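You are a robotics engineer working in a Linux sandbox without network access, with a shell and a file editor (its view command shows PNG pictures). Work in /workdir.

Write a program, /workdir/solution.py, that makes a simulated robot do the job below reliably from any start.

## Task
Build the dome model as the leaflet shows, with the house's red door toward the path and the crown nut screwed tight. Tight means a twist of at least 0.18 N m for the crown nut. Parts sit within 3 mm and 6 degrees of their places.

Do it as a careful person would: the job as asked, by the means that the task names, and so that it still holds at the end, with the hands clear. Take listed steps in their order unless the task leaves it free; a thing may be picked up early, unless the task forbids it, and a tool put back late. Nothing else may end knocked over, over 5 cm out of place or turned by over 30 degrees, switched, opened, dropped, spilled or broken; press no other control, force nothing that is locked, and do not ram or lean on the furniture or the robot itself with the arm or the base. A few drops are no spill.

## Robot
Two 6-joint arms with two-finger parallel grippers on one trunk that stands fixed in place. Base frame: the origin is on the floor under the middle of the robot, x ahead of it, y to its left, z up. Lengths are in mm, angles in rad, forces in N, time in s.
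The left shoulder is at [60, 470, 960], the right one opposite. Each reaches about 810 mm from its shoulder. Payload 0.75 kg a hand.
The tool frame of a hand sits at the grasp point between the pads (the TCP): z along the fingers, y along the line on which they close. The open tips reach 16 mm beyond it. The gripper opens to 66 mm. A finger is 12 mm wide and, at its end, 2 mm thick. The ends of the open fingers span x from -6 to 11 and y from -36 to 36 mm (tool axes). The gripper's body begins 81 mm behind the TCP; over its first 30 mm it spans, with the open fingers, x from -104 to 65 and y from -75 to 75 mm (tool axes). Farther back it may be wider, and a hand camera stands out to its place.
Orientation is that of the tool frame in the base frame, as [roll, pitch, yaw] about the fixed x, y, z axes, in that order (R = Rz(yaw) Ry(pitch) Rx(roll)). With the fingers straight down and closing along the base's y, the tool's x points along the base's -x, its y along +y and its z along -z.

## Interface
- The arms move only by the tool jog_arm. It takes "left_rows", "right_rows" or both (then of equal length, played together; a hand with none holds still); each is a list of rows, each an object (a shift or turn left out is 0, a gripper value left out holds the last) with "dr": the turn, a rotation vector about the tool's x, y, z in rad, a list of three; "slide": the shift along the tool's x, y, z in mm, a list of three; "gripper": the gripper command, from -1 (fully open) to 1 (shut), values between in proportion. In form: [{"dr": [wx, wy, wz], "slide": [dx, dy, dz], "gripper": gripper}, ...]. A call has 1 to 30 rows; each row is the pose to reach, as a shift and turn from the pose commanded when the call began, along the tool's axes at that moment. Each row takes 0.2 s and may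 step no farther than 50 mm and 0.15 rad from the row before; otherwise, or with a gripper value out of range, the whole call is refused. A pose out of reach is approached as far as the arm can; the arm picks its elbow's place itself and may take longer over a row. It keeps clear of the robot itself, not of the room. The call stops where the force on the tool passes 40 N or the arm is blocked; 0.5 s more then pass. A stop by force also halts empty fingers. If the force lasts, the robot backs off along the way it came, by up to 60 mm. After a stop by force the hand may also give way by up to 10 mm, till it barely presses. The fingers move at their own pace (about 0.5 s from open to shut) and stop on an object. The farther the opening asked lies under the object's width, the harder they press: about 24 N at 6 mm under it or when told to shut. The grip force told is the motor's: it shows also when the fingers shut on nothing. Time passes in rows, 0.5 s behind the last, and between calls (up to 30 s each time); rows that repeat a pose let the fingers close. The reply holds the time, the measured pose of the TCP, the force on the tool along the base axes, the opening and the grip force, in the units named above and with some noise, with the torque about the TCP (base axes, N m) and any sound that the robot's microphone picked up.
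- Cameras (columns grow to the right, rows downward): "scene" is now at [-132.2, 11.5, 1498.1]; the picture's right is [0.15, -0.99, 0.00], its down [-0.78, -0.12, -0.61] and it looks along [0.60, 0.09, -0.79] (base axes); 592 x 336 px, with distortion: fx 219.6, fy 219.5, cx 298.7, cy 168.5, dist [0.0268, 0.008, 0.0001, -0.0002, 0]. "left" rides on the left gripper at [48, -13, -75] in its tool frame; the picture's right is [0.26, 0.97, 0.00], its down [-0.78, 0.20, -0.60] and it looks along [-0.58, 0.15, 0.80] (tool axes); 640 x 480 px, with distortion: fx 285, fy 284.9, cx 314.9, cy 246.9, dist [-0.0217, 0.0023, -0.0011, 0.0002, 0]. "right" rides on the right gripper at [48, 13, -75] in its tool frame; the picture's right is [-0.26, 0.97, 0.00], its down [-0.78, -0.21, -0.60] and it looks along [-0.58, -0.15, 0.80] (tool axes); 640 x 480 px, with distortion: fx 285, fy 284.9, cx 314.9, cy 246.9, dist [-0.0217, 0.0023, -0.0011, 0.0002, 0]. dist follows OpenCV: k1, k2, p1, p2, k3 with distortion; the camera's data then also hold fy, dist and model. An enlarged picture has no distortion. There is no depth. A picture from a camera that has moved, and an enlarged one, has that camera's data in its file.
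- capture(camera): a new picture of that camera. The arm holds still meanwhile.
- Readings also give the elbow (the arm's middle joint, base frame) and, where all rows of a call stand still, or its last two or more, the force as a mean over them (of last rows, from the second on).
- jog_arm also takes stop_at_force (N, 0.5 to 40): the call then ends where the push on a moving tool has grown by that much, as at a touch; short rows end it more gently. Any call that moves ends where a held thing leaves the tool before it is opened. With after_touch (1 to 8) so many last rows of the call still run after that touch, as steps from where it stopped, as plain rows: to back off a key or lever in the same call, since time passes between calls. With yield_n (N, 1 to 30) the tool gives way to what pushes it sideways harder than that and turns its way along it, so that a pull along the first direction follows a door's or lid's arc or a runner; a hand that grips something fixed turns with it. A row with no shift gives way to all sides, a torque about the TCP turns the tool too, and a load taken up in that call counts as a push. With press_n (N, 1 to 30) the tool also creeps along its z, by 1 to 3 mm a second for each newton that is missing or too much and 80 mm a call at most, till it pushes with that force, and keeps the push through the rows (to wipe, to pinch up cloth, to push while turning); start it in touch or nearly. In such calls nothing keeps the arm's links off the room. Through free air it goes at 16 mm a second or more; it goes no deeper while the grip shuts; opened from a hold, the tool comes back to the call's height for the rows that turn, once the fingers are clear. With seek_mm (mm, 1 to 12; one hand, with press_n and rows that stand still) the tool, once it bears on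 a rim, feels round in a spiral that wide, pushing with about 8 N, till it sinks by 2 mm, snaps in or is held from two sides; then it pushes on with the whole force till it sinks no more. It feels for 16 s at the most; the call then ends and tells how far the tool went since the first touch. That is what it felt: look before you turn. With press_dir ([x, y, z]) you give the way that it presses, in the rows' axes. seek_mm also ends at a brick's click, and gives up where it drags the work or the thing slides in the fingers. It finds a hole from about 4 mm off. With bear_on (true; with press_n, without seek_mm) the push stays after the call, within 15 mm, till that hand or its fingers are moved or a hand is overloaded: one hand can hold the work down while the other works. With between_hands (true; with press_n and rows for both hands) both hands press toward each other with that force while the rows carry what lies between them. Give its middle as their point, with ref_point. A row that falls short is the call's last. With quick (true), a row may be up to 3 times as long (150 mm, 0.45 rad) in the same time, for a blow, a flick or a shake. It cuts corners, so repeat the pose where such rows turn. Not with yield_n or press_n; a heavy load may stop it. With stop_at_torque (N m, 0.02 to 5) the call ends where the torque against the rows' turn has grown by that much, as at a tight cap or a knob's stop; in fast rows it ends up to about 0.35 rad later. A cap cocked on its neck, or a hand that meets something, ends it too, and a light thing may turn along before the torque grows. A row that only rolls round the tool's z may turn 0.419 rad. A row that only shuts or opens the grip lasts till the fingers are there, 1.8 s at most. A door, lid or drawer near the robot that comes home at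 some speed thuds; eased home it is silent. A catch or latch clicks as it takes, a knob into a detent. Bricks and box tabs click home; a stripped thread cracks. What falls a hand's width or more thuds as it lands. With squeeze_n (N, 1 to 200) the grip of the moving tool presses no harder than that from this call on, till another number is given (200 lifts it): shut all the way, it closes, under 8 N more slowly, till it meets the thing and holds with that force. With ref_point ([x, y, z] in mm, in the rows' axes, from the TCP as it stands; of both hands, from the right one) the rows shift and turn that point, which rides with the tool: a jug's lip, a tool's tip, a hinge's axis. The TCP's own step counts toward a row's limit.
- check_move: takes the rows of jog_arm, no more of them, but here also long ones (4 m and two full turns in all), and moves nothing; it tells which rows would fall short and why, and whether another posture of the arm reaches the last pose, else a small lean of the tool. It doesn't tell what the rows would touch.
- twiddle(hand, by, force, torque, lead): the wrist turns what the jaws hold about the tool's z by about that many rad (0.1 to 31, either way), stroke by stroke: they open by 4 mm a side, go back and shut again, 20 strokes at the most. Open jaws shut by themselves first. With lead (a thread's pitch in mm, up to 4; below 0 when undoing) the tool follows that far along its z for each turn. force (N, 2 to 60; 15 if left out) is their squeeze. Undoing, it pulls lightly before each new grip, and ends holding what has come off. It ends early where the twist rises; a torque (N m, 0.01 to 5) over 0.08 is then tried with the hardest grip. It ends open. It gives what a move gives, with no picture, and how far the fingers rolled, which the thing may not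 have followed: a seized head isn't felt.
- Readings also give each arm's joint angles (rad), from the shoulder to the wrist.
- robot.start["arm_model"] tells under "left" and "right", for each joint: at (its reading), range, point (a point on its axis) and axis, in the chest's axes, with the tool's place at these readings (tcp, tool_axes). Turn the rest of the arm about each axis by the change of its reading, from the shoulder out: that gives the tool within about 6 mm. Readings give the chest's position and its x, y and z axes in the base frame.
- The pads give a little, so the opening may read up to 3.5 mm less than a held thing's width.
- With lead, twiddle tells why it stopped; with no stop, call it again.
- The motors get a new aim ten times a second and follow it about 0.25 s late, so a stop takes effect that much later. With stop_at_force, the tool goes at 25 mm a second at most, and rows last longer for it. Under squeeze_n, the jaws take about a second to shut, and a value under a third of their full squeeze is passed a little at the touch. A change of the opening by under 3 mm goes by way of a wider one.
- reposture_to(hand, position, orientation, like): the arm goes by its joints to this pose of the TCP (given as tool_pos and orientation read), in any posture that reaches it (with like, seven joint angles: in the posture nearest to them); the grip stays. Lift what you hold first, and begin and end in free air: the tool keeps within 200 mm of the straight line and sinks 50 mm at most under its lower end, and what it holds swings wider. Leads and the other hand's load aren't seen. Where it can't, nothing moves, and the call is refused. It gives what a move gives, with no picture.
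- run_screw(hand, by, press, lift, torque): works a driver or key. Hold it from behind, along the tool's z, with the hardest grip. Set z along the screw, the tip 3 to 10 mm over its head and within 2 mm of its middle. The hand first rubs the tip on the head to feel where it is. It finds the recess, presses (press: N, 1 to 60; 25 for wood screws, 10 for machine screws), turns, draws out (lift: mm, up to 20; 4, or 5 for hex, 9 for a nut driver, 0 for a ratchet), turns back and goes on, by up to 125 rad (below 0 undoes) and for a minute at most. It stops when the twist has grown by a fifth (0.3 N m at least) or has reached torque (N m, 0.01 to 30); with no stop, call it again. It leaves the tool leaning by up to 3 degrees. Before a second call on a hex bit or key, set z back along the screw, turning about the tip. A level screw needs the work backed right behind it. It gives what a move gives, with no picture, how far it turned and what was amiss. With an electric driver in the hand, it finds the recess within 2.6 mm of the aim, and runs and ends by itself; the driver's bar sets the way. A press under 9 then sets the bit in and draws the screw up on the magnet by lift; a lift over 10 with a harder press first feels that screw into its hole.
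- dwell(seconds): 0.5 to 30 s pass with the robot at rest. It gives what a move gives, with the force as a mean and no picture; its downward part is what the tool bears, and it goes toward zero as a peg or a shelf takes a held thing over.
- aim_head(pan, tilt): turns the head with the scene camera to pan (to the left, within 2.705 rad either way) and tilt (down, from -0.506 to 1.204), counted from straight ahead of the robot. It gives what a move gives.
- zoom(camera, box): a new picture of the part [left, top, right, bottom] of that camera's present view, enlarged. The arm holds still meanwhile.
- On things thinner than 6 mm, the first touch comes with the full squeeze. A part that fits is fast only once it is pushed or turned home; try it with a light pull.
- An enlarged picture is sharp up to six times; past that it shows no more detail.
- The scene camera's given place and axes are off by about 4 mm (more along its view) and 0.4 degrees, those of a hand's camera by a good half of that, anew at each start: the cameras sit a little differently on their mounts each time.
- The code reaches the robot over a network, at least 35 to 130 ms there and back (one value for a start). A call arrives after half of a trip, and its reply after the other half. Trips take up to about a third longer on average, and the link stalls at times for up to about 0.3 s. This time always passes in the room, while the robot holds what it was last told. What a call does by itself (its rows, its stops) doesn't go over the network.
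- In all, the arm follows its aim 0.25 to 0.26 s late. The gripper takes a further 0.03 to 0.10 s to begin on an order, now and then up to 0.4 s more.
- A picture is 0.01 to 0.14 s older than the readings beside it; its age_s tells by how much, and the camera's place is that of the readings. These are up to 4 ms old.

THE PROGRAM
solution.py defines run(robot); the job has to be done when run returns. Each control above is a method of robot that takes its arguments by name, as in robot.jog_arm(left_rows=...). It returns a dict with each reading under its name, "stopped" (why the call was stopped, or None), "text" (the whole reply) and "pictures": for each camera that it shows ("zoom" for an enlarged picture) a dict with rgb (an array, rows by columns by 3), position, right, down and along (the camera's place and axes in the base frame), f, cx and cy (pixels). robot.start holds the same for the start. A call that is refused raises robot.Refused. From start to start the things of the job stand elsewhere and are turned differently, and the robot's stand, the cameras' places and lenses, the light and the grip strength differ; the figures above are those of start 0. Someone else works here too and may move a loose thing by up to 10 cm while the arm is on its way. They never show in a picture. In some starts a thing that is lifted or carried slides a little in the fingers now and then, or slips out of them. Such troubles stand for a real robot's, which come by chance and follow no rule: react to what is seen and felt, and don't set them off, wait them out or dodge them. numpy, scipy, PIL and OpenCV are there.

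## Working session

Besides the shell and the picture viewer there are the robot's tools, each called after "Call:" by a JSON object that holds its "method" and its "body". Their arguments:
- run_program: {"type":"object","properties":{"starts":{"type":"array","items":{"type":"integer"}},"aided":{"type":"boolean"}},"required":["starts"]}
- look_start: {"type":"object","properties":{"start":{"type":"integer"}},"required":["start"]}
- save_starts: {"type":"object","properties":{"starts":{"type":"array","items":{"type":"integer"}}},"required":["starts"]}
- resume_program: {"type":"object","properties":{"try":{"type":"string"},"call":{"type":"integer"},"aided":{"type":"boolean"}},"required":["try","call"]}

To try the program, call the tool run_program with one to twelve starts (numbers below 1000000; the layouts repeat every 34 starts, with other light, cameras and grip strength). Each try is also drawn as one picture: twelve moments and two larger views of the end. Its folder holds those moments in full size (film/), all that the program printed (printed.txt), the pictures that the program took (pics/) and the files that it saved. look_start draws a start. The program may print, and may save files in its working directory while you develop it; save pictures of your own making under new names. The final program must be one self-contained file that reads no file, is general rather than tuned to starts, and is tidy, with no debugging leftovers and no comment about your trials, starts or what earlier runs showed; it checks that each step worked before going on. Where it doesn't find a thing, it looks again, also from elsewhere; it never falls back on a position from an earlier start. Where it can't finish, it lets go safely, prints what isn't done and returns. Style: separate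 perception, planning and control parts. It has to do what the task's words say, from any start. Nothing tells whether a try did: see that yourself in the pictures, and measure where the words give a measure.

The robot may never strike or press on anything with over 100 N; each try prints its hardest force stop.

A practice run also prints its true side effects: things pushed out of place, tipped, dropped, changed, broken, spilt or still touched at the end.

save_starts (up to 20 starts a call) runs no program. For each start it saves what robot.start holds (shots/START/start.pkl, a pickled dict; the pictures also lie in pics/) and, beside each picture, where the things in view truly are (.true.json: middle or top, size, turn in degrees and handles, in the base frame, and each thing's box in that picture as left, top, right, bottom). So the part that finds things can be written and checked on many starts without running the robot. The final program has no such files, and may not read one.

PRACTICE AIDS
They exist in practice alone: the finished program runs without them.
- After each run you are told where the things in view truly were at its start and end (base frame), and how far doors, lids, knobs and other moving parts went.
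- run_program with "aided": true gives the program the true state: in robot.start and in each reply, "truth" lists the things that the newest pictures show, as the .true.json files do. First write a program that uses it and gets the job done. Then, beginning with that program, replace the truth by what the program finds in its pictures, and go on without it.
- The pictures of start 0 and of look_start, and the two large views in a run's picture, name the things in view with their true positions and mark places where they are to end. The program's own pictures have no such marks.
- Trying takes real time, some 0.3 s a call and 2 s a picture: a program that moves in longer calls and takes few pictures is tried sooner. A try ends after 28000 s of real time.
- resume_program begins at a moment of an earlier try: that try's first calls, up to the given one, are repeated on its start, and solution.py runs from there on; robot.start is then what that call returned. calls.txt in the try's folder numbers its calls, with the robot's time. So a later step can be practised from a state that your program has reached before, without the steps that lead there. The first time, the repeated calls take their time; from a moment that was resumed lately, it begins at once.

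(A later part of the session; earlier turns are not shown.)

```bash
cd /workdir; cat src/n_survey.py src/g_find.py
```

```text
# =============================================================================
# Control: taking stock
# =============================================================================

class Survey:
    """Finds the things: with the scene camera first, with the hands' cameras where that does not do."""

    HEAD_AIMS = ((0.0, 0.85), (0.6, 0.85), (-0.6, 0.85), (0.0, 0.5))
    DISTRICTS = ((-40, 330, 0), (-40, -330, 0))
    SCAN = ((0, 0), (-60, 280), (-60, -280), (-190, 0), (-60, 520), (-60, -520), (140, 150), (140, -150))

    def __init__(self, skills):
        self.skills, self.eyes, self.belief = skills, skills.eyes, skills.belief
        self.haunts = {}

    def find_base(self):
        """Finds the base, and by its size the height of the table."""
        belief = self.belief
        for pan, tilt in self.HEAD_AIMS:
            self.eyes.aim_head(pan, tilt)
            middle = Search(belief, "scene", self.eyes.take("scene")).turf_middle()
            if middle is not None:
                ray = unit(belief.cameras["scene"].pose[:3, 3] - middle)
                belief.put(belief.table, None, pose(middle - TURF * UP), np.zeros(6))
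                belief.loosen(belief.table, spread((0, 0, 30), 0), pose(R=turn_between(UP, ray)))
                belief.tie(belief.table, belief.cameras["scene"], (1, 1, 0, 0, 0, 1))
                if self.try_spot("scene", belief.base, middle):
                    return self.eyes.look("scene", [belief.base], middle, 1.1 * BASE_RADIUS)
        raise Setback("the base was not found")

    def calibrate(self):
        """Lets each hand look over the things from two sides, which tells the offsets of its joints."""
        belief, middle = self.belief, apply(self.belief.base.pose, [60 * UP])
        for side, sign in zip(SIDES, (1, -1)):
            sights = 0
            for way in ((-1, 0, 0), (0, sign, 0), (-0.7, 0.7 * sign, 0), (-0.7, -0.7 * sign, 0)):
                if sights < 2 and self.skills.watch(side, middle, lambda ways: -3 * ways @ way, skip=belief.kit,
                                                    elevations=(46, 60), distances=(300,)):
                    if sights or find_bearings(belief, side, self.eyes.take(side)):
                        sights += self.eyes.look(side, belief.things).saw(belief.base)
            self.skills.rest(side)

    def try_spot(self, name, thing, spot, hints=()):
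        """Looks for a thing at a spot, and in some poses. It stands upright unless it may have been upset."""
        picture = self.eyes.take(name, spot, 1.2 * thing.shape.radius + 25)
        search, upset = Search(self.belief, name, picture), thing in self.skills.upset
        guesses = search.guesses(thing, spot, rest_poses(thing.shape)[:None if upset else 1])
        hinted = [(max(score for score, _ in guesses), T) for T in hints]
        leaning = search.leanings(thing, spot, guesses + hinted) if upset and thing.shape not in (BASE, RACK) else []
        return admit(self.belief, name, picture, thing, guesses + hinted, leaning)

    def try_haunts(self, name, thing):
        """Looks for a thing in the places that it came from and was going to."""
        for parent, local in self.haunts.get(thing, ()):
            T = parent.pose @ local
            picture = self.eyes.take(name, apply(T, thing.shape.centre), 1.2 * thing.shape.radius + 25)
            if admit(self.belief, name, picture, thing, [(1.0, T)]):
                return True
        return False

    def search(self, name, point=None, radius=None):
        """Looks for all that is missing in one view."""
        picture = self.eyes.look(name, self.belief.things, point, radius).picture
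        for thing in self.belief.missing:
            spots = Search(self.belief, name, picture).spots(thing.shape)
            any(self.try_spot(name, thing, spot) for spot in spots[:4])

    def approach(self, targets, preference, **choices):
        """Brings the nearer free hand to where its camera sees some points; gives its side, or None."""
        for side in sorted(SIDES, key=lambda side: norm(targets[0] - SHOULDER[side])):
            if self.skills.hands[side].load is None and self.skills.watch(side, targets, preference, **choices):
                return side
        return None

    def look_closely(self, thing, preference=lambda ways: np.zeros(len(ways)), **choices):
        targets = apply(thing.pose, thing.shape.cloud[::len(thing.shape.cloud) // 9])
        distances = [distance for distance in (180, 240, 320, 400) if distance > 2.2 * thing.shape.radius]
        return self.approach(targets, preference, skip=[thing], distances=distances, **choices)

    def search_haunts(self):
        for thing in self.belief.missing:
            self.try_haunts("scene", thing)

    def search_table(self):
        for point in apply(self.belief.table.pose, self.DISTRICTS):
            if self.belief.missing:
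                self.search("scene", point, 260)

    def search_from_above(self, x, y):
        side = self.approach(apply(self.belief.table.pose, [(x, y, 30)]), lambda ways: ways[:, 0],
                             elevations=(55, 70), distances=(330,), skip=self.belief.kit)
        if side is not None:
            self.search(side)

    def verify(self, things):
        """Takes another look at new finds that are easily mistaken."""
        for thing in things:
            if thing.found and (thing in self.haunts or thing.shape is MAST):
                self.second_look(thing)
            if thing.found and thing.shape is HOUSE:
                self.find_door(thing)

    def find_missing(self):
        """Searches in one way after another; a find that a second look does not bear out stays missing."""
        scans = [functools.partial(self.search_from_above, x, y) for x, y in self.SCAN]
        for search in (self.search_haunts, self.search_table, *scans):
            sought = self.belief.missing
            if sought:
                search()
                self.verify(sought)
        self.skills.upset.update(self.belief.missing)

    def second_look(self, thing):
        """Finds a thing anew with a hand's camera, which tells better how it lies and is turned."""
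        side = self.look_closely(thing, elevations=(46, 60))
        if side is not None:
            self.eyes.look(side, [other for other in self.belief.things if other is not thing])
            self.belief.lose(thing)
            self.try_spot(side, thing, thing.middle, [thing.pose])

    def find_door(self, house):
        """Makes sure which long side of the house has the door."""
        side = door_side(self.eyes.look("scene", [house], house.middle, 55), house)
        for sign in (-1, 1):
            name = side == 0 and self.look_closely(house, lambda ways: -3 * sign * ways @ house.pose[:3, 1])
            if name:
                self.eyes.look(name, self.belief.things)
                side = door_side(self.eyes.look(name, [house], house.middle, 55), house)
        if side < 0:
            self.belief.put(house, house.parent, house.local @ pose(R=rot_z(np.pi)), spread((2, 2, 1), (1, 1, 2)))

    def confirm(self, name, thing):
        """Looks closely at a thing where it is believed to be; it is lost if it should show there and does not."""
        for shift in (1, 5):
            self.belief.loosen(thing, spread((shift, shift, 0), (0, 0, shift)), inv(thing.pose) @ pose(thing.middle))
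            fit = self.eyes.look(name, [thing], thing.middle, thing.shape.radius + 25)
            if fit.saw(thing, 14) or not fit.showed(thing, 14):
                return
        self.belief.lose(thing)

    def take_stock(self, doubtful=()):
        """Looks whether the loose things are where they were, and finds those that are not."""
        belief = self.belief
        fits = [self.eyes.look("scene", belief.things, point, 260) for point in apply(belief.table.pose, self.DISTRICTS)]
        for thing in belief.kit:
            loose = thing.parent is belief.table and not any(fit.saw(thing, 10) for fit in fits)
            if thing.known and (loose or thing in doubtful):
                self.confirm("scene", thing)
        if belief.missing:
            for side in SIDES:
                self.skills.rest(side)
            self.find_missing()

    def inspect(self, parts):
        """Measures the parts on the base from two sides; one that should show and does not is lost."""
        belief, skills, names = self.belief, self.skills, []
        middle = apply(belief.base.pose, 80 * UP)
        for side, sign in zip(SIDES, (1, -1)):
            if parts and skills.hands[side].load is None and skills.watch(
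                    side, middle[None], lambda ways: -2 * ways @ (-0.6, 0.8 * sign, 0), skip=belief.kit,
                    elevations=(20, 33), distances=(320,)):
                self.eyes.look(side, belief.things)
                names.append(side)
        for scale in (1, 3):
            for thing in parts:
                belief.loosen(thing, scale * spread(0.8, 1.2))
            fits = [self.eyes.look(name, [belief.base, *parts], middle, 150) for name in (names + ["scene"])[:2] if parts]
            parts = [thing for thing in parts if not any(fit.saw(thing, 10) for fit in fits)
                     and any(fit.showed(thing, 20) for fit in fits)]
        for thing in parts:
            if all(fit.missed(thing, 20) for fit in fits if fit.showed(thing, 20)):
                belief.lose(thing)
# =============================================================================
# Perception: finding things whose pose is not known
# =============================================================================

COLOURED = np.flatnonzero((np.linalg.norm(HUES, axis=1) > 0.3) & (BRIGHTNESS > 50))


def likeness(hues, material):
    """How like a coloured material each of some hues is, from 0 to 1."""
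    own, size = HUES[material], norm(HUES[material])
    along, across = hues @ own / size ** 2, hues @ (own[1], -own[0]) / size
    return np.clip(np.minimum(4 * along - 1.4, 4.5 - 2.5 * along), 0, 1) / (1 + (across / (0.09 + 0.1 * size)) ** 4)


def grounded(shape, R):
    """The pose of a shape that is turned by R and touches the plane z = 0, with its middle over the origin."""
    return pose((*-(R @ shape.centre)[:2], -(shape.mesh.points @ R[2]).min()), R)


@functools.lru_cache(None)
def rest_poses(shape):
    """The ways in which a shape can stand or lie on the plane z = 0; upright first."""
    hull, weight, downs = ConvexHull(shape.mesh.points), shape.cloud.mean(0), [] if shape is RIB else [-UP]
    turns = [rot_z(k * 2 * np.pi / (shape.symmetry or 60)) for k in range(shape.symmetry or 60)]
    for plane in hull.equations if shape not in (BASE, RACK, HOOP) else ():
        down, height = plane[:3], -(plane[:3] @ weight + plane[3])
        under = weight + down * height
        stable = (hull.equations @ np.append(under, 1)).max() < 1e-3 and (shape is not RIB or abs(down[1]) > 0.9)
        if stable and all((turn @ down) @ other < 0.97 for turn in turns for other in downs):
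            downs.append(down)
    tilts = [np.diag([1.0, -1, -1]) if down[2] > 0.9999 else turn_between(down, -UP) for down in downs]
    return [grounded(shape, R) for R in tilts]


def support_height(belief, point):
    """How high above the table a thing stands at a point."""
    if belief.base.known and norm(apply(inv(belief.base.pose), point)[:2]) < BASE_RADIUS:
        return TURF
    xy = apply(inv(belief.rack.pose), point)[:2]
    return PLATE * (belief.rack.known and any(np.all((low < xy + 7) & (xy - 7 < high)) for low, high in RACK_PLATES))


class Search:
    """Looks for a thing in a picture by its colours and outline, where the known things do not explain them."""

    def __init__(self, belief, name, picture):
        self.belief, self.picture = belief, picture
        self.camera = belief.cameras[name].pose @ belief.take_camera(name, picture)
        self.known = Drawing(picture, self.camera, belief.items(name))
        self.hues = hue_of(picture.smooth * picture.gain)

    def explained(self, material):
        """Where a known thing of about this colour shows."""
        alike = likeness(HUES, material) > 0.15
        return cv2.dilate(alike[self.known.material[self.known.face]].astype(np.uint8), np.ones((5, 5))) > 0

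    def blobs(self, shape):
        """The pixels of each patch in the colour of a shape, the largest first."""
        material = MATERIALS.index(shape.material)
        mask = (likeness(self.hues, material) > 0.5) & ~self.explained(material)
        mask = cv2.morphologyEx(mask.astype(np.uint8), cv2.MORPH_CLOSE, np.ones((3, 3)))
        _, labels, stats, _ = cv2.connectedComponentsWithStats(mask)
        largest = 1 + np.argsort(-stats[1:, cv2.CC_STAT_AREA])[:25]
        return [np.argwhere(labels == i)[:, ::-1] for i in largest if stats[i, cv2.CC_STAT_AREA] > 12]

    def at_height(self, rays, z):
        """Where rays in the base's axes meet a level plane."""
        return self.camera[:3, 3] + rays * (z - self.camera[2, 3]) / np.minimum(rays[..., 2:], -0.02)

    def rays(self, pixels):
        return self.picture.rays(pixels) @ self.camera[:3, :3].T

    def turf_middle(self):
        """The middle of the largest patch of turf, at the distance at which it has the turf's size."""
        for pixels in self.blobs(BASE)[:1]:
            eye = self.camera[:3, 3]
            offsets = self.at_height(self.rays(pixels), eye[2] - 100) - eye
            middle, radius = cv2.minEnclosingCircle(offsets[:, :2].astype(np.float32))
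            return eye + np.append(middle, -100) * (BASE_RADIUS - 5) / radius
        return None

    def spots(self, shape):
        """Points on the table at which there is enough of a shape's colour."""
        spots, table = [], self.belief.table.pose[:3, 3]
        for pixels in self.blobs(shape):
            middle = (pixels.min(0) + pixels.max(0)) / 2
            point = self.at_height(self.rays(middle), table[2] + min(shape.centre[2], 60))
            area = len(pixels) * (norm(point - self.camera[:3, 3]) / self.picture.f) ** 2
            within = 170 < point[0] < table[0] + 280 and abs(point[1] - table[1]) < 720
            if within and area > 120 and all(norm(point - spot) > 0.5 * shape.radius for spot in spots):
                spots.append(point)
        return spots

    def window(self, point, radius, size, materials):
        """A view straight at a ball of twice a radius: its lens, its pose and the evidence for each material.

        The evidence is 1 where the colour shows, -1 where it lacks and 0 where the picture cannot tell.
        """
        ray = point - self.camera[:3, 3]
        view = pose(self.camera[:3, 3], turn_between(self.camera[:3, 2], unit(ray)) @ self.camera[:3, :3])
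        lens = Lens((4 * size + 1,) * 2, size * norm(ray) / radius, (2 * size,) * 2)
        rays = lens.rays(np.moveaxis(np.indices(lens.size)[::-1], 0, -1)) @ (inv(self.camera) @ view)[:3, :3].T
        pixels = self.picture.project(rays)
        index, hues = self.known.index(pixels), hue_of(self.picture.colours(pixels))
        depth = apply(inv(self.camera), point)[2] - 0.4 * radius
        shows = self.picture.inside(pixels) & (self.known.nearness[index] * depth < 1)
        evidence = {}
        for material in materials:
            shown = np.where(shows, 2 * likeness(hues, material) - 1, 0)
            evidence[material] = np.where(self.explained(material)[index], np.minimum(shown, 0), shown).astype(np.float32)
        return lens, view, evidence

    def floor(self, thing, point):
        """The height of what a thing stands on at a point."""
        return self.belief.table.pose[2, 3] + support_height(self.belief, point) * (thing.shape not in (BASE, RACK))

    def best_of(self, thing, rest, point, yaws):
        """Slides the outlines of a thing, turned by each yaw, over the picture: (score, yaw, its middle)."""
        belief, shape = self.belief, thing.shape
        riders = [other for other in belief.kit if thing in other.carriers and other.found]
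        parts = [(part.mesh, inv(thing.pose) @ part.pose) for part in [thing, *riders]]
        materials = np.intersect1d(np.concatenate([mesh.materials for mesh, _ in parts]), COLOURED)
        floor = self.floor(thing, point)
        point = self.at_height(point - self.camera[:3, 3], floor + apply(rest, shape.centre)[2])
        size = 50 if shape.radius > 70 else 26
        lens, view, evidence = self.window(point, 1.1 * shape.radius + 4, size, materials)
        small = Lens((2 * size + 1,) * 2, lens.f, (size, size))
        any_colour = np.maximum(np.maximum.reduce(list(evidence.values())), 0)
        best = (-np.inf, 0.0, point)
        for yaw in yaws:
            T = pose((*point[:2], floor), rot_z(yaw)) @ rest
            drawing = Drawing(small, view, [(mesh, T @ local) for mesh, local in parts])
            shown, covered = drawing.material[drawing.face], (drawing.face > 0).astype(np.uint8)
            rim = cv2.dilate(covered, np.ones((9, 9))) - cv2.dilate(covered, np.ones((3, 3)))
            pairs = [(-any_colour, rim)] + [(evidence[material], shown == material) for material in materials]
            scores = sum(cv2.matchTemplate(image, mask.astype(np.float32), cv2.TM_CCORR) for image, mask in pairs)
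            _, score, _, at = cv2.minMaxLoc(scores)
            score /= np.isin(shown, materials).sum() + 1
            if score > best[0]:
                best = (score, yaw, self.at_height(view[:3, :3] @ lens.rays(np.add(at, size)), point[2]))
        return best

    def guesses(self, thing, point, rests):
        """For each way of resting, the best (score, pose) of a thing near a point."""
        shape, guesses = thing.shape, []
        for rest in rests:
            symmetry = shape.symmetry if abs(rest[2, 2]) > 0.999 else 1
            yaws = np.arange(0, 360 / symmetry, 10) * DEG if symmetry else np.zeros(1)
            score, yaw, middle = self.best_of(thing, rest, point, yaws)
            if score > -0.1:
                score, yaw, middle = self.best_of(thing, rest, middle, yaw + np.arange(-4, 5) * 3 * DEG if symmetry else yaws)
            guesses.append((score, pose(middle - apply(rest, shape.centre)[2] * UP, rot_z(yaw)) @ rest))
        return guesses

    def tumble(self, thing, T):
        """Tilts and raises a pose step by step while that suits the picture better; gives (score, pose)."""
        def attempt(R, lift):
            rest = shifted(grounded(shape, R), lift * UP)
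            score, _, middle = self.best_of(thing, rest, apply(T, shape.centre), [0])
            return score - lift / 2000, pose(middle - R @ shape.centre, R), lift

        shape = thing.shape
        score, T, lift = attempt(T[:3, :3], max(apply(T, shape.mesh.points)[:, 2].min() - self.floor(thing, T[:3, 3]), 0))
        for angle in np.array([16, 16, 12, 12, 8, 8, 8, 5, 5, 5, 3, 3, 3]) * DEG:
            moves = [(rot(axis * angle) @ T[:3, :3], lift) for axis in (*np.eye(3), *-np.eye(3))]
            moves += [(T[:3, :3], max(lift + rise * angle, 0)) for rise in (-150, 150) if shape is HOOP]
            score, T, lift = max([(score, T, lift)] + [attempt(*move) for move in moves], key=lambda found: found[0])
        return score, T

    def leanings(self, thing, point, guesses):
        """The best (score, pose) of a thing that leans on something; the hoop may also hang on the model."""
        if thing.shape is HOOP:
            hanging = [shifted(grounded(HOOP, rot_y(tilt * DEG)), lift * UP) for tilt in (0, 18, 40) for lift in (0, 45, 90)]
            guesses = self.guesses(thing, point, hanging)
        if thing.shape is MAST:
            return self.guesses(thing, point, [grounded(MAST, rot_y(tilt * DEG)) for tilt in range(10, 80, 10)])
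        return [self.tumble(thing, T) for score, T in sorted(guesses, key=lambda guess: -guess[0])[:3] if score > -0.3]


def try_poses(belief, thing, parent, trials, merit, least=-np.inf):
    """Puts a thing in several poses and keeps the best, if it scores more than a least; tells whether one did.

    A trial is a score, a pose, how doubtful that is, and the axes of this doubt. merit fits the thing and adds to the score.
    """
    before, P, was = belief.snapshot(), belief.P, (thing.parent, thing.found)
    outcome = None
    for score, T, sigmas, axes in trials:
        belief.P = P.copy()
        belief.put(thing, parent, inv(parent.pose) @ T, np.zeros(6))
        belief.loosen(thing, sigmas, inv(T) @ axes)
        score += merit()
        if score > least:
            least, outcome = score, (belief.snapshot(), belief.P)
        belief.restore(before)
    thing.parent, thing.found = (parent, True) if outcome else was
    state, belief.P = outcome or (before, P)
    belief.restore(state)
    return outcome is not None


def admit(belief, name, picture, thing, guesses, leaning=()):
    """Takes a thing as found if one of the best guesses of its pose holds, at rest or leaning; tells whether one did.

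    Colours do not tell how the mast is turned about its shaft, nor which end of the house is which.
    """
    def merit():
        fit = Fit(belief, name, picture).run([thing])
        if not fit.saw(thing, 14):
            return -np.inf
        match = fit.results[thing]
        return match.overall if thing.shape is MAST else match.quality - 5 * fit.blotchiness(thing)

    floor = 0.1 if thing.shape in (BASE, RACK) else 3
    tilts = [floor / 3 if T[2, 2] > 0.999 else 3 for _, T in guesses]
    guesses = [(score, T, spread((5, 5, floor), (tilt, tilt, 5))) for (score, T), tilt in zip(guesses, tilts)]
    guesses += [(score - 0.1, T, spread(11, 5)) for score, T in leaning]
    least, trials = max(0.25, max(score for score, _, _ in guesses) - 0.15), []
    for score, T, sigmas in guesses:
        middle = pose(apply(T, thing.shape.centre))
        poses = {MAST: [T @ pose(R=rot_z(turn)) for turn in np.arange(0, 60, 12) * DEG],
                 HOUSE: [T, middle @ pose(R=rot_z(np.pi)) @ inv(middle) @ T]}.get(thing.shape, [T])
        trials += [(score, T, sigmas, middle) for T in poses if score > least]
    return try_poses(belief, thing, belief.table, trials, merit)


def find_in_fingers(belief, fits, thing, more=()):
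    """Where a held thing matches some fits ill, tries whether it has slid or swung between the fingers.

    Gives the fits as they are then.
    """
    def support(fits):
        matches = [fit.results[thing] for fit in fits if fit.showed(thing, 14)]
        return sum((match.quality - 0.4) * np.sqrt(match.plain_count() / 60 / len(fits)) for match in matches)

    def merit():
        own_last = sorted(fits, key=lambda fit: fit.name == thing.parent.side)
        return support([Fit(belief, fit.name, fit.picture).run([thing]) for fit in own_last])

    pad = thing.parent.pose @ pose(PAD)
    trials = [(-0.1 * abs(turn), pad @ pose(R=rot_y(turn)) @ inv(pad) @ thing.pose, spread((7, 1, 7), (2, 5, 2)), pad)
              for turn in np.arange(-40, 50, 10) * DEG]
    doubtful = any(fit.results[thing].quality < 0.62 for fit in fits if fit.showed(thing, 14))
    if doubtful and try_poses(belief, thing, thing.parent, trials, merit, support(fits) + 0.12):
        return [Fit(belief, fit.name, fit.picture).run([thing, *more]) for fit in fits]
    return fits


def find_bearings(belief, side, picture):
    """Fits an arm of which little is known to a view of the base, from several guesses of its wrist's roll."""
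    before, P = belief.snapshot(), belief.P
    outcomes = [(0, before, P)]
    for roll in np.array([0, -6, 6, -12, 12]) * DEG:
        belief.P = P
        belief.restore(before, roll * (np.arange(len(P)) == belief.arms[side].index[5]))
        fit = Fit(belief, side, picture).run(belief.things)
        if fit.saw(belief.base, 100):
            score = sum(match.quality * match.plain_count() for match in fit.results.values())
            outcomes.append((score * (1 - 0.5 * abs(roll)), belief.snapshot(), belief.P))
    _, state, belief.P = max(outcomes, key=lambda outcome: outcome[0])
    belief.restore(state)
    return len(outcomes) > 1


def door_side(fit, house):
    """1 if a picture shows the door where it is believed to be, -1 if on the other side, 0 if it cannot tell."""
    drawing = Drawing(fit.picture, fit.camera_pose, fit.belief.items(fit.name))
    T = inv(fit.camera_pose) @ house.pose
    for side in (1, -1):
        points = apply(T, [(x, -17 * side, z) for x in (-3, 0, 3) for z in range(10, 24, 2)])
        pixels = fit.picture.project(points)
        free = fit.picture.inside(pixels) & (np.abs(1 / (drawing.nearness[drawing.index(pixels)] + 1e-9) - points[:, 2]) < 5)
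        if side * T[:3, 1] @ unit(points[0]) > 0.2 and free.sum() >= 9:
            hues = hue_of(fit.picture.colours(pixels[None, free]))
            red, yellow = (likeness(hues, MATERIALS.index(name)).mean() for name in ("red", "yellow"))
            if abs(red - yellow) > 0.5:
                return side if red > yellow else -side
    return 0
```

```bash
cd /workdir; cat src/k_skills.py src/l_insert.py src/o_job.py
```

```text
# =============================================================================
# Control: getting about, picking up and handing over
# =============================================================================

class Skills:
    """What the two hands can do."""

    def __init__(self, link, eyes):
        self.link, self.eyes, self.belief = link, eyes, link.belief
        self.hands = {side: Hand(link, side) for side in SIDES}
        self.upset, self.poor_views = set(), []

    # -- getting about ---------------------------------------------------------

    def space(self, side):
        return Space(self.belief, side, [self.belief.arms[OTHER[side]].joints])

    def try_move(self, hand, goal, width=None):
        """Takes an arm through free air to some joint angles, if there is a way; its fingers may move meanwhile."""
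        if hand.lost:
            hand.regain_aim()
        load = hand.load
        cloud = None if load is None else apply(load.local, thinned(load.shape.cloud, 9.0))
        path = PathFinder(self.space(hand.side), hand.arm.joints, goal, max(width or 0, hand.arm.width), cloud).find()
        if path is not None:
            hand.play(eased(path), gripper=None if width is None else finger_command(width))
            self.check_hold(hand)
        return path is not None

    def move(self, hand, goal, width=None):
        """Likewise; the other arm gives way if it has to."""
        other = self.hands[OTHER[hand.side]]
        if not self.try_move(hand, goal, width):
            if not (other.load is None and self.rest(other.side) and self.try_move(hand, goal, width)):
                raise Setback(f"there is no way for the {hand.side} arm")

    def rest(self, side):
        """Takes an arm to its rest posture; tells whether it had to move."""
        hand, goal = self.hands[side], rest_joints(side)
        if np.abs(hand.arm.joints - goal).max() < 0.1:
            return False
        if not self.try_move(hand, goal):
            raise Setback(f"there is no way to rest the {side} arm")
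        return True

    def make_room(self, side, tools):
        """Rests the other arm if it is near this arm or its load at any of these tool poses."""
        other, load = self.belief.arms[OTHER[side]], self.hands[side].load
        mine = [arm_cloud(side, solve_joints(side, T), OPEN) for T in tools]
        mine += [apply(T @ load.local, load.shape.cloud) for T in tools if load is not None]
        if cKDTree(np.concatenate(mine)).query(arm_cloud(other.side, other.joints, OPEN))[0].min() < 70:
            self.rest(other.side)

    def watch(self, side, targets, preference, postures=None, skip=(), **choices):
        """Puts a free hand where its camera sees some points; tells whether it could.

        It keeps clear of the other arm in each of some postures, and looks past it in the first of them.
        It shuns the sides from which a camera looked on at a setback.
        """
        def cost(ways):
            poor = [np.exp((ways @ unit(eye - targets.mean(0)) - 1) / 0.08) for eye in self.poor_views]
            return preference(ways) + 0.7 * sum(poor)

        postures = [self.belief.arms[OTHER[side]].joints] if postures is None else postures
        space, sight = Space(self.belief, side, postures), Space(self.belief, side, postures[:1], skip)
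        views = viewpoints(self.belief, space, sight, targets, cost, **choices)
        return any(self.try_move(self.hands[side], q, OPEN) for q in itertools.islice(views, 4))

    def withdraw(self, hand):
        """Takes a hand away from whatever it may be touching."""
        space, T, load = self.space(hand.side), hand.arm.pose, hand.load
        if load is not None:
            if min(space.load_gap(apply(load.pose, load.shape.cloud)), space.hand_gap(T, hand.arm.width)) < 12:
                hand.glide(lifted(T, LIFT), 7, learn=False)
        elif hand.gripping or space.hand_gap(T, hand.arm.width) < 12:
            hand.set_fingers(loosened(hand.arm.width))
            hand.glide(way_out(space, T, hand.arm.width), learn=False)

    # -- holding ---------------------------------------------------------------

    def check_hold(self, hand):
        thing = hand.load
        if thing is not None and hand.arm.width < 2:
            self.belief.lose(thing)
            raise Setback(f"the {thing.shape.name} slipped out of the fingers")

    def slacken(self, thing, shift, turn):
        """Allows for a thing having moved in the fingers, most easily round the line between them."""
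        sigmas = spread((shift, 0.5 * shift, shift), (0.5 * turn, turn, 0.5 * turn))
        self.belief.loosen(thing, sigmas, inv(thing.local) @ pose(PAD))

    def jolted(self):
        """Allows for the loose base having been pushed."""
        self.belief.loosen(self.belief.base, spread((1, 1, 0), (0, 0, 0.5)))

    def see_load(self, hand, shift, turn, more=(), watcher=None, ball=None):
        """Measures how a thing lies in the fingers; gives the fits. A watching camera looks at a ball (middle, radius)."""
        self.check_hold(hand)
        thing = hand.load
        self.slacken(thing, shift, turn)
        fits = [self.eyes.look(hand.side, [thing, *more])]
        if watcher is not None:
            fits.append(self.eyes.look(watcher, [thing, *more], *ball))
        return find_in_fingers(self.belief, fits, thing, more)

    @staticmethod
    def check_slide(hand, planned):
        """A plan is void where the thing has slid far from the hold that it was made for."""
        change = to_twist(inv(planned.tool @ pose(PAD)) @ hand.hold.tool @ pose(PAD))
        if norm(change[:3]) > 8 or norm(change[3:]) > 10 * DEG:
            raise Setback(f"the {hand.load.shape.name} slid in the fingers")

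    def sight(self, hand, thing, fit):
        """Makes sure that a hand at the doorstep of a grasp has the thing in its fit, or looks again."""
        if not fit.saw(thing, 14):
            self.belief.loosen(thing, spread(6, 4), pose(thing.shape.centre))
            if not self.eyes.look(hand.side, [thing]).saw(thing, 14):
                raise Setback(f"the {hand.side} hand does not see the {thing.shape.name} where it was")

    def close_on(self, hand, thing, hold):
        """From the doorstep of a grasp: closes in, looks and shuts the fingers."""
        def goal():
            return thing.pose @ hold.tool

        def on_the_mark():
            return np.all(np.abs(apply(inv(hand.arm.pose) @ goal(), PAD) - PAD) < (2.5, 1.5, 2.0))

        hand.glide(backed(goal(), 40), 20)
        hand.glide(backed(goal(), 22))
        self.belief.loosen(thing, spread(0.7, 0.7))
        if not self.eyes.look(hand.side, [thing], apply(goal(), PAD), 75).saw(thing):
            raise Setback(f"the {hand.side} hand lost sight of the {thing.shape.name}")
        self.upset.add(thing)
        hand.glide(goal())
        for _ in range(3):
            if not on_the_mark():
                hand.run_up(backed(goal(), 20), goal())
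        width = hand.set_fingers(0)
        if not max(hold.width - 6, 2) < width < hold.width + 5:
            raise Setback(f"the {hand.side} fingers did not close on the {thing.shape.name} as planned")
        self.belief.attach(thing, hand.arm)
        hand.span = hold.width

    def let_go(self, hand):
        """Opens the fingers and draws them back."""
        hand.set_fingers(loosened(hand.arm.width))
        hand.glide(backed(hand.arm.pose, BACK), learn=False)

    def pick_up(self, thing, hold):
        hand, T = self.hands[hold.side], thing.pose @ hold.tool
        self.make_room(hand.side, [T, doorstep(T), lifted(T, 80)])
        self.move(hand, solve_joints(hand.side, doorstep(T)), opening(hold.width))
        self.belief.loosen(thing, spread((2, 2, 0.2), (0.2, 0.2, 2)), inv(thing.pose) @ pose(thing.middle))
        self.sight(hand, thing, self.eyes.look(hand.side, self.belief.things))
        self.close_on(hand, thing, hold)
        hand.glide(lifted(hand.arm.pose, LIFT), 7)
        self.see_load(hand, 1.5, 3)

    def hand_over(self, giver, hold, meeting):
        thing, taker, planned = giver.load, self.hands[hold.side], giver.hold
        self.make_room(giver.side, [meeting @ inv(thing.local)])
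        self.move(giver, solve_joints(giver.side, meeting @ inv(thing.local)))
        fits = self.see_load(giver, 0.5, 1, watcher="scene", ball=(thing.middle, thing.shape.radius + 25))
        self.check_slide(giver, planned)
        self.move(taker, solve_joints(taker.side, backed(thing.pose @ hold.tool, BACK)), opening(hold.width))
        fits = find_in_fingers(self.belief, [*fits, self.eyes.look(taker.side, self.belief.things)], thing)
        self.check_slide(giver, planned)
        self.sight(taker, thing, fits[-1])
        self.close_on(taker, thing, hold)
        self.let_go(giver)
        self.see_load(taker, 1.5, 3)

    def set_down(self, hand, T):
        """Stands the held thing on the table or the turf."""
        thing, base = hand.load, self.belief.base
        local = inv(base.pose) @ T

        def tool(height):
            return lifted(base.pose @ local, height) @ inv(thing.local)

        self.make_room(hand.side, [tool(0), tool(90)])
        self.move(hand, solve_joints(hand.side, tool(LIFT)))
        self.see_load(hand, 0.5, 1, [base])
        hand.glide(tool(14))
        hand.glide(tool(4))
        hand.glide(tool(-1.0), 3, learn=False)
        self.belief.attach(thing, self.belief.table)
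        self.let_go(hand)
        self.belief.loosen(thing, spread(1.5, 2), pose(thing.shape.centre))
        self.eyes.look(hand.side, [thing, base])
# =============================================================================
# Control: setting a part into its place
# =============================================================================

class Insertion:
    """Sets the thing in a hand into its place, while the other hand's camera watches from another side."""

    def __init__(self, skills, hand, place, goal):
        self.skills, self.belief, self.hand, self.place, self.thing = skills, skills.belief, hand, place, hand.load
        self.turn = pose(R=rot_z(yaw_of(inv(place.aim) @ goal)))
        self.watcher = "scene"

    def tool(self, height):
        """The tool's pose with the thing so high above its seat."""
        return lifted(self.place.aim @ self.turn, height) @ inv(self.thing.local)

    @property
    def offset(self):
        return inv(self.place.aim @ self.turn) @ self.thing.pose

    @property
    def height(self):
        return self.thing.pose[2, 3] - self.place.pose[2, 3]

    @property
    def inside(self):
        """The thing is past the rim."""
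        return self.height <= self.place.entry - 3.2

    @property
    def caught(self):
        """One end of the thing has stayed behind, so that it leans."""
        return lean_of(self.offset) > 3.5 * DEG

    def post_watcher(self):
        hand, place, T = self.hand, self.place, self.tool(0)
        postures = solve_joints(hand.side, np.array([T, lifted(T, place.entry + 30), backed(T, BACK)]))
        targets = apply(place.aim, [(0, 0, place.entry + 3), (0, 0, place.entry + 14)])
        own = unit((T @ self.belief.cameras[hand.side].local)[:3, 3] - targets[0])
        side = OTHER[hand.side]
        if self.skills.watch(side, targets, lambda ways: 1.5 * (ways @ own) ** 2, postures, [self.thing, place.parent]):
            self.watcher = side
        else:
            self.skills.rest(side)
        fit = self.skills.eyes.look(self.watcher, self.belief.things)
        if fit.missed(self.belief.base):
            raise Setback("the base is not where it was")
        return fit

    def measure(self, shift, turn):
        """Measures the held thing against its place with two cameras."""
        thing, place = self.thing, self.place
        for scale in (1, 4):
            ball = (apply(place.pose, UP * place.entry) + thing.middle) / 2, max(0.8 * thing.shape.radius, 42)
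            fits = self.skills.see_load(self.hand, scale * shift, scale * turn, place.marks, self.watcher, ball)
            if agreed(fits, thing) and any(fit.saw(mark) for fit in fits for mark in place.marks):
                return
            self.skills.jolted()
        raise Setback(f"the {thing.shape.name} and its place do not show as expected")

    def line_up(self):
        """Brings the thing to just above the rim."""
        low = self.place.entry + 3.5
        self.hand.glide(self.tool(low))
        for attempt in range(5):
            self.hand.run_up(self.tool(low + 20), self.tool(low))
            if self.place.stray(self.offset) < 0.9 + 0.1 * attempt and lean_of(self.offset) < 1.5 * DEG:
                break

    def lower(self, height, stride):
        count = int(abs(self.height - height) / stride) + 1
        self.hand.follow([self.tool(h) for h in np.linspace(self.height, height, count + 1)[1:]], learn=False)

    def rock(self, down, sideways):
        self.hand.rock(self.tool(self.height - 2), self.thing.pose[:3, 3], down, sideways)
        self.skills.jolted()

    def enter(self):
        """Lowers the thing past the rim; tells whether it went in."""
        self.hand.carry_on([self.tool(h) for h in np.linspace(self.height, max(self.place.entry - 6, -1), 5)])
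        if not self.inside:
            self.rock(3.0, 1.8)
        return self.inside

    def seat(self):
        """Lowers the thing to its seat; tells whether it got there."""
        for _ in range(2):
            self.lower(-2.0, 4)
            if self.height > 1.2:
                self.rock(4.0, 1.5)
            self.measure(0.7, 2)
            if self.caught or not 1.5 < self.height < self.place.entry - 2:
                break
        return self.height <= 1.5

    def release(self):
        """Lets go, and looks how the thing sits."""
        skills, place, thing = self.skills, self.place, self.thing
        drop = max(self.height, 0)
        self.belief.put(thing, place.parent, place.local @ self.turn, np.zeros(6))
        skills.let_go(self.hand)
        skills.jolted()
        for scale in (1, 3):
            self.belief.loosen(thing, scale * spread((0.6, 0.6, 1 + 0.6 * drop), 1.5))
            fits = [skills.eyes.look(name, [thing, *place.marks], thing.middle, thing.shape.radius + 35)
                    for name in (self.hand.side, self.watcher)]
            if any(fit.saw(thing) for fit in fits):
                return
        raise Setback(f"the {thing.shape.name} does not show in its place")

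    def run(self):
        skills, hand, place, planned = self.skills, self.hand, self.place, self.hand.hold
        skills.make_room(hand.side, [self.tool(0), self.tool(90)])
        skills.move(hand, solve_joints(hand.side, self.tool(place.entry + 34)))
        fits = skills.see_load(hand, 0.5, 1, [self.belief.base])
        find_in_fingers(self.belief, [*fits, self.post_watcher()], self.thing)
        skills.check_slide(hand, planned)
        for attempt in range(4):
            hand.glide(self.tool(place.entry + 20), learn=not attempt)
            self.measure(*((0.7, 2) if attempt else (0.3, 0.5)))
            skills.check_slide(hand, planned)
            self.line_up()
            deep = self.enter() and (self.seat() or (attempt > 0 and self.inside))
            if deep and (attempt > 1 or not self.caught):
                return self.release()
        raise Setback(f"the {self.thing.shape.name} does not go in")
# =============================================================================
# Control: the job
# =============================================================================

class Job:
    """Works through the leaflet; after a setback it takes stock and goes on from what it finds."""

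    PATIENCE = 7

    def __init__(self, robot):
        reply = robot.dwell(seconds=1.5)
        lenses = {side: Picture(robot.capture(camera=side)["pictures"][side]).balance() for side in SIDES}
        self.belief = Belief(reply, lenses)
        for side, arm in self.belief.arms.items():
            Fit(self.belief, side, lenses[side]).run([Finger(arm, sign) for sign in (1, -1)])
        link = Link(robot, self.belief, reply)
        self.eyes = Eyes(link, lenses)
        self.skills = Skills(link, self.eyes)
        self.survey = Survey(self.skills)
        self.places, self.filled, self.tight = leaflet(self.belief), {}, False
        self.part, self.failed = None, {thing: [] for thing in self.belief.kit}

    def begin(self):
        """Takes the arms out of the way and finds the things."""
        for side, hand in self.skills.hands.items():
            hand.regain_aim()
            hand.play(eased([hand.arm.joints, hand.arm.joints - 0.1 * np.eye(6)[1], rest_joints(side)]))
        self.survey.find_base()
        self.survey.search_table()
        self.survey.calibrate()
        self.survey.verify(self.belief.things)
        self.survey.find_missing()

    def holder(self, thing):
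        return next((hand for hand in self.skills.hands.values() if hand.load is thing), None)

    def review(self):
        """Brings the list of filled places up to date with what has been seen."""
        for place in self.places:
            thing = self.filled.pop(place, None)
            covered = any(other.shape in COVERS.get(place.shape, ()) for other in self.filled)
            for other in self.belief.all_of(place.shape):
                limit = 0.75 if other is not thing else 1.5 if covered else 0.95
                if other.known and place.parent.known and not self.holder(other) and place.misfit(other) < limit:
                    self.filled[place] = other
                    if other.parent is not place.parent:
                        self.belief.attach(other, place.parent)

    def next_place(self):
        """The first empty place; a part that is already in a hand goes first."""
        empty = [place for place in self.places if place not in self.filled]
        held = [hand.load.shape for hand in self.skills.hands.values() if hand.load is not None]
        return min(empty, key=lambda place: place.shape not in held, default=None)

    def choose_part(self, place):
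        """The part for a place: one in a hand, in its way, or astray, before those that wait; from right to left."""
        spare = [thing for thing in self.belief.all_of(place.shape) if thing.known and thing not in self.filled.values()]
        if not spare or not place.parent.known:
            raise Setback(f"a part for the {place.name} was not found")
        return min(spare, key=lambda thing: (not self.holder(thing), norm(place.offset(thing)[:3, 3]) > 30,
                                             thing not in self.survey.haunts, thing.pose[1, 3]))

    def fill(self, place):
        """Takes a part to a place, from hand to hand if need be."""
        skills, thing = self.skills, self.choose_part(place)
        self.part = thing
        origin = self.survey.haunts.get(thing, [(thing.parent, thing.local)])[0]
        self.survey.haunts[thing] = [origin, (place.parent, place.local)]
        for _ in range(7):
            hand = self.holder(thing)
            step = next_step(self.belief, thing, place.aim, hand and hand.hold, self.failed[thing])
            if step.kind is None:
                raise Setback(f"there is no way to take the {thing.shape.name} to its place")
            self.failed[thing].append(step.hold or hand.hold)
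            if step.kind == "pick":
                skills.pick_up(thing, step.hold)
            elif step.kind == "hand over":
                skills.hand_over(hand, step.hold, step.at)
            elif step.kind == "set down":
                skills.set_down(hand, step.at)
            else:
                Insertion(skills, hand, place, step.at).run()
                break
            self.failed[thing].pop()
        if thing.shape is HOUSE:
            self.survey.find_door(thing)
        self.review()
        if place not in self.filled:
            raise Setback(f"the {place.name} does not sit right")

    def recover(self):
        """After a setback: gets the hands clear and takes stock."""
        skills, part = self.skills, self.part
        for hand in skills.hands.values():
            if hand.load is not None and hand.arm.width < 2:
                self.belief.lose(hand.load)
        hands = sorted(skills.hands.values(), key=lambda hand: hand.load is not None)
        for hand in hands:
            skills.poor_views.append(self.belief.cameras[hand.side].pose[:3, 3])
            skills.withdraw(hand)
        for hand in hands:
            skills.rest(hand.side)
        self.belief.unsettle()
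        waiting = part is not None and part.known and part.parent in (self.belief.table, self.belief.rack)
        self.survey.take_stock([part] * waiting)
        self.review()
        if not waiting:
            self.inspect()

    def inspect(self):
        """Measures all parts on the model anew."""
        for place, thing in self.filled.items():
            self.belief.put(thing, place.parent, place.seat(thing), spread(0, (0, 0, 3 * (thing.shape is MAST))))
        self.survey.inspect([thing for thing in self.belief.things if self.belief.base in thing.carriers])
        self.review()

    def work(self):
        """Does the next step; tells whether there was one."""
        place = self.next_place()
        if place is not None and place.shape is NUT:
            self.inspect()
            place = self.next_place()
        if place is not None:
            self.tight = False
            if not self.holder(self.part):
                self.survey.take_stock()
            self.fill(place)
        elif not self.tight:
            self.part = self.filled[self.places[-1]]
            Screwing(self.skills, self.part).run()
            self.tight = True
            self.inspect()
        else:
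            return False
        return True

    def run(self):
        """Goes on till the job is done, or till one place has had too many setbacks."""
        setbacks, begun, shaken = {}, False, False
        while True:
            try:
                if not begun:
                    self.begin()
                elif shaken:
                    self.recover()
                begun, shaken = True, False
                if not self.work():
                    return
                self.skills.poor_views.clear()
            except Setback as setback:
                print("Setback:", setback)
                shaken, place = True, self.next_place()
                setbacks[place] = setbacks.get(place, 0) + 1
                if setbacks[place] > self.PATIENCE:
                    return

    def free_hand(self, hand):
        """Puts down what a hand holds, and takes it clear."""
        self.skills.withdraw(hand)
        if hand.load is not None:
            step = Router(self.belief, hand.load, hand.load.pose).laying_down(hand.hold)
            if step.kind is None:
                raise Setback(f"there is no room for the {hand.load.shape.name}")
            self.skills.set_down(hand, step.at)
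        self.skills.rest(hand.side)

    def finish(self):
        """Frees the hands and tells what is not done."""
        for hand in sorted(self.skills.hands.values(), key=lambda hand: hand.load is not None):
            for _ in range(3):
                try:
                    self.free_hand(hand)
                    break
                except Setback as setback:
                    print("Setback:", setback)
        undone = [place.name for place in self.places if place not in self.filled]
        undone += [] if self.tight else ["tightening the nut"]
        print("Not done: " + ", ".join(undone) if undone else "The model is built and the crown nut is tight.")


def run(robot):
    job = Job(robot)
    try:
        job.run()
    finally:
        job.finish()
```

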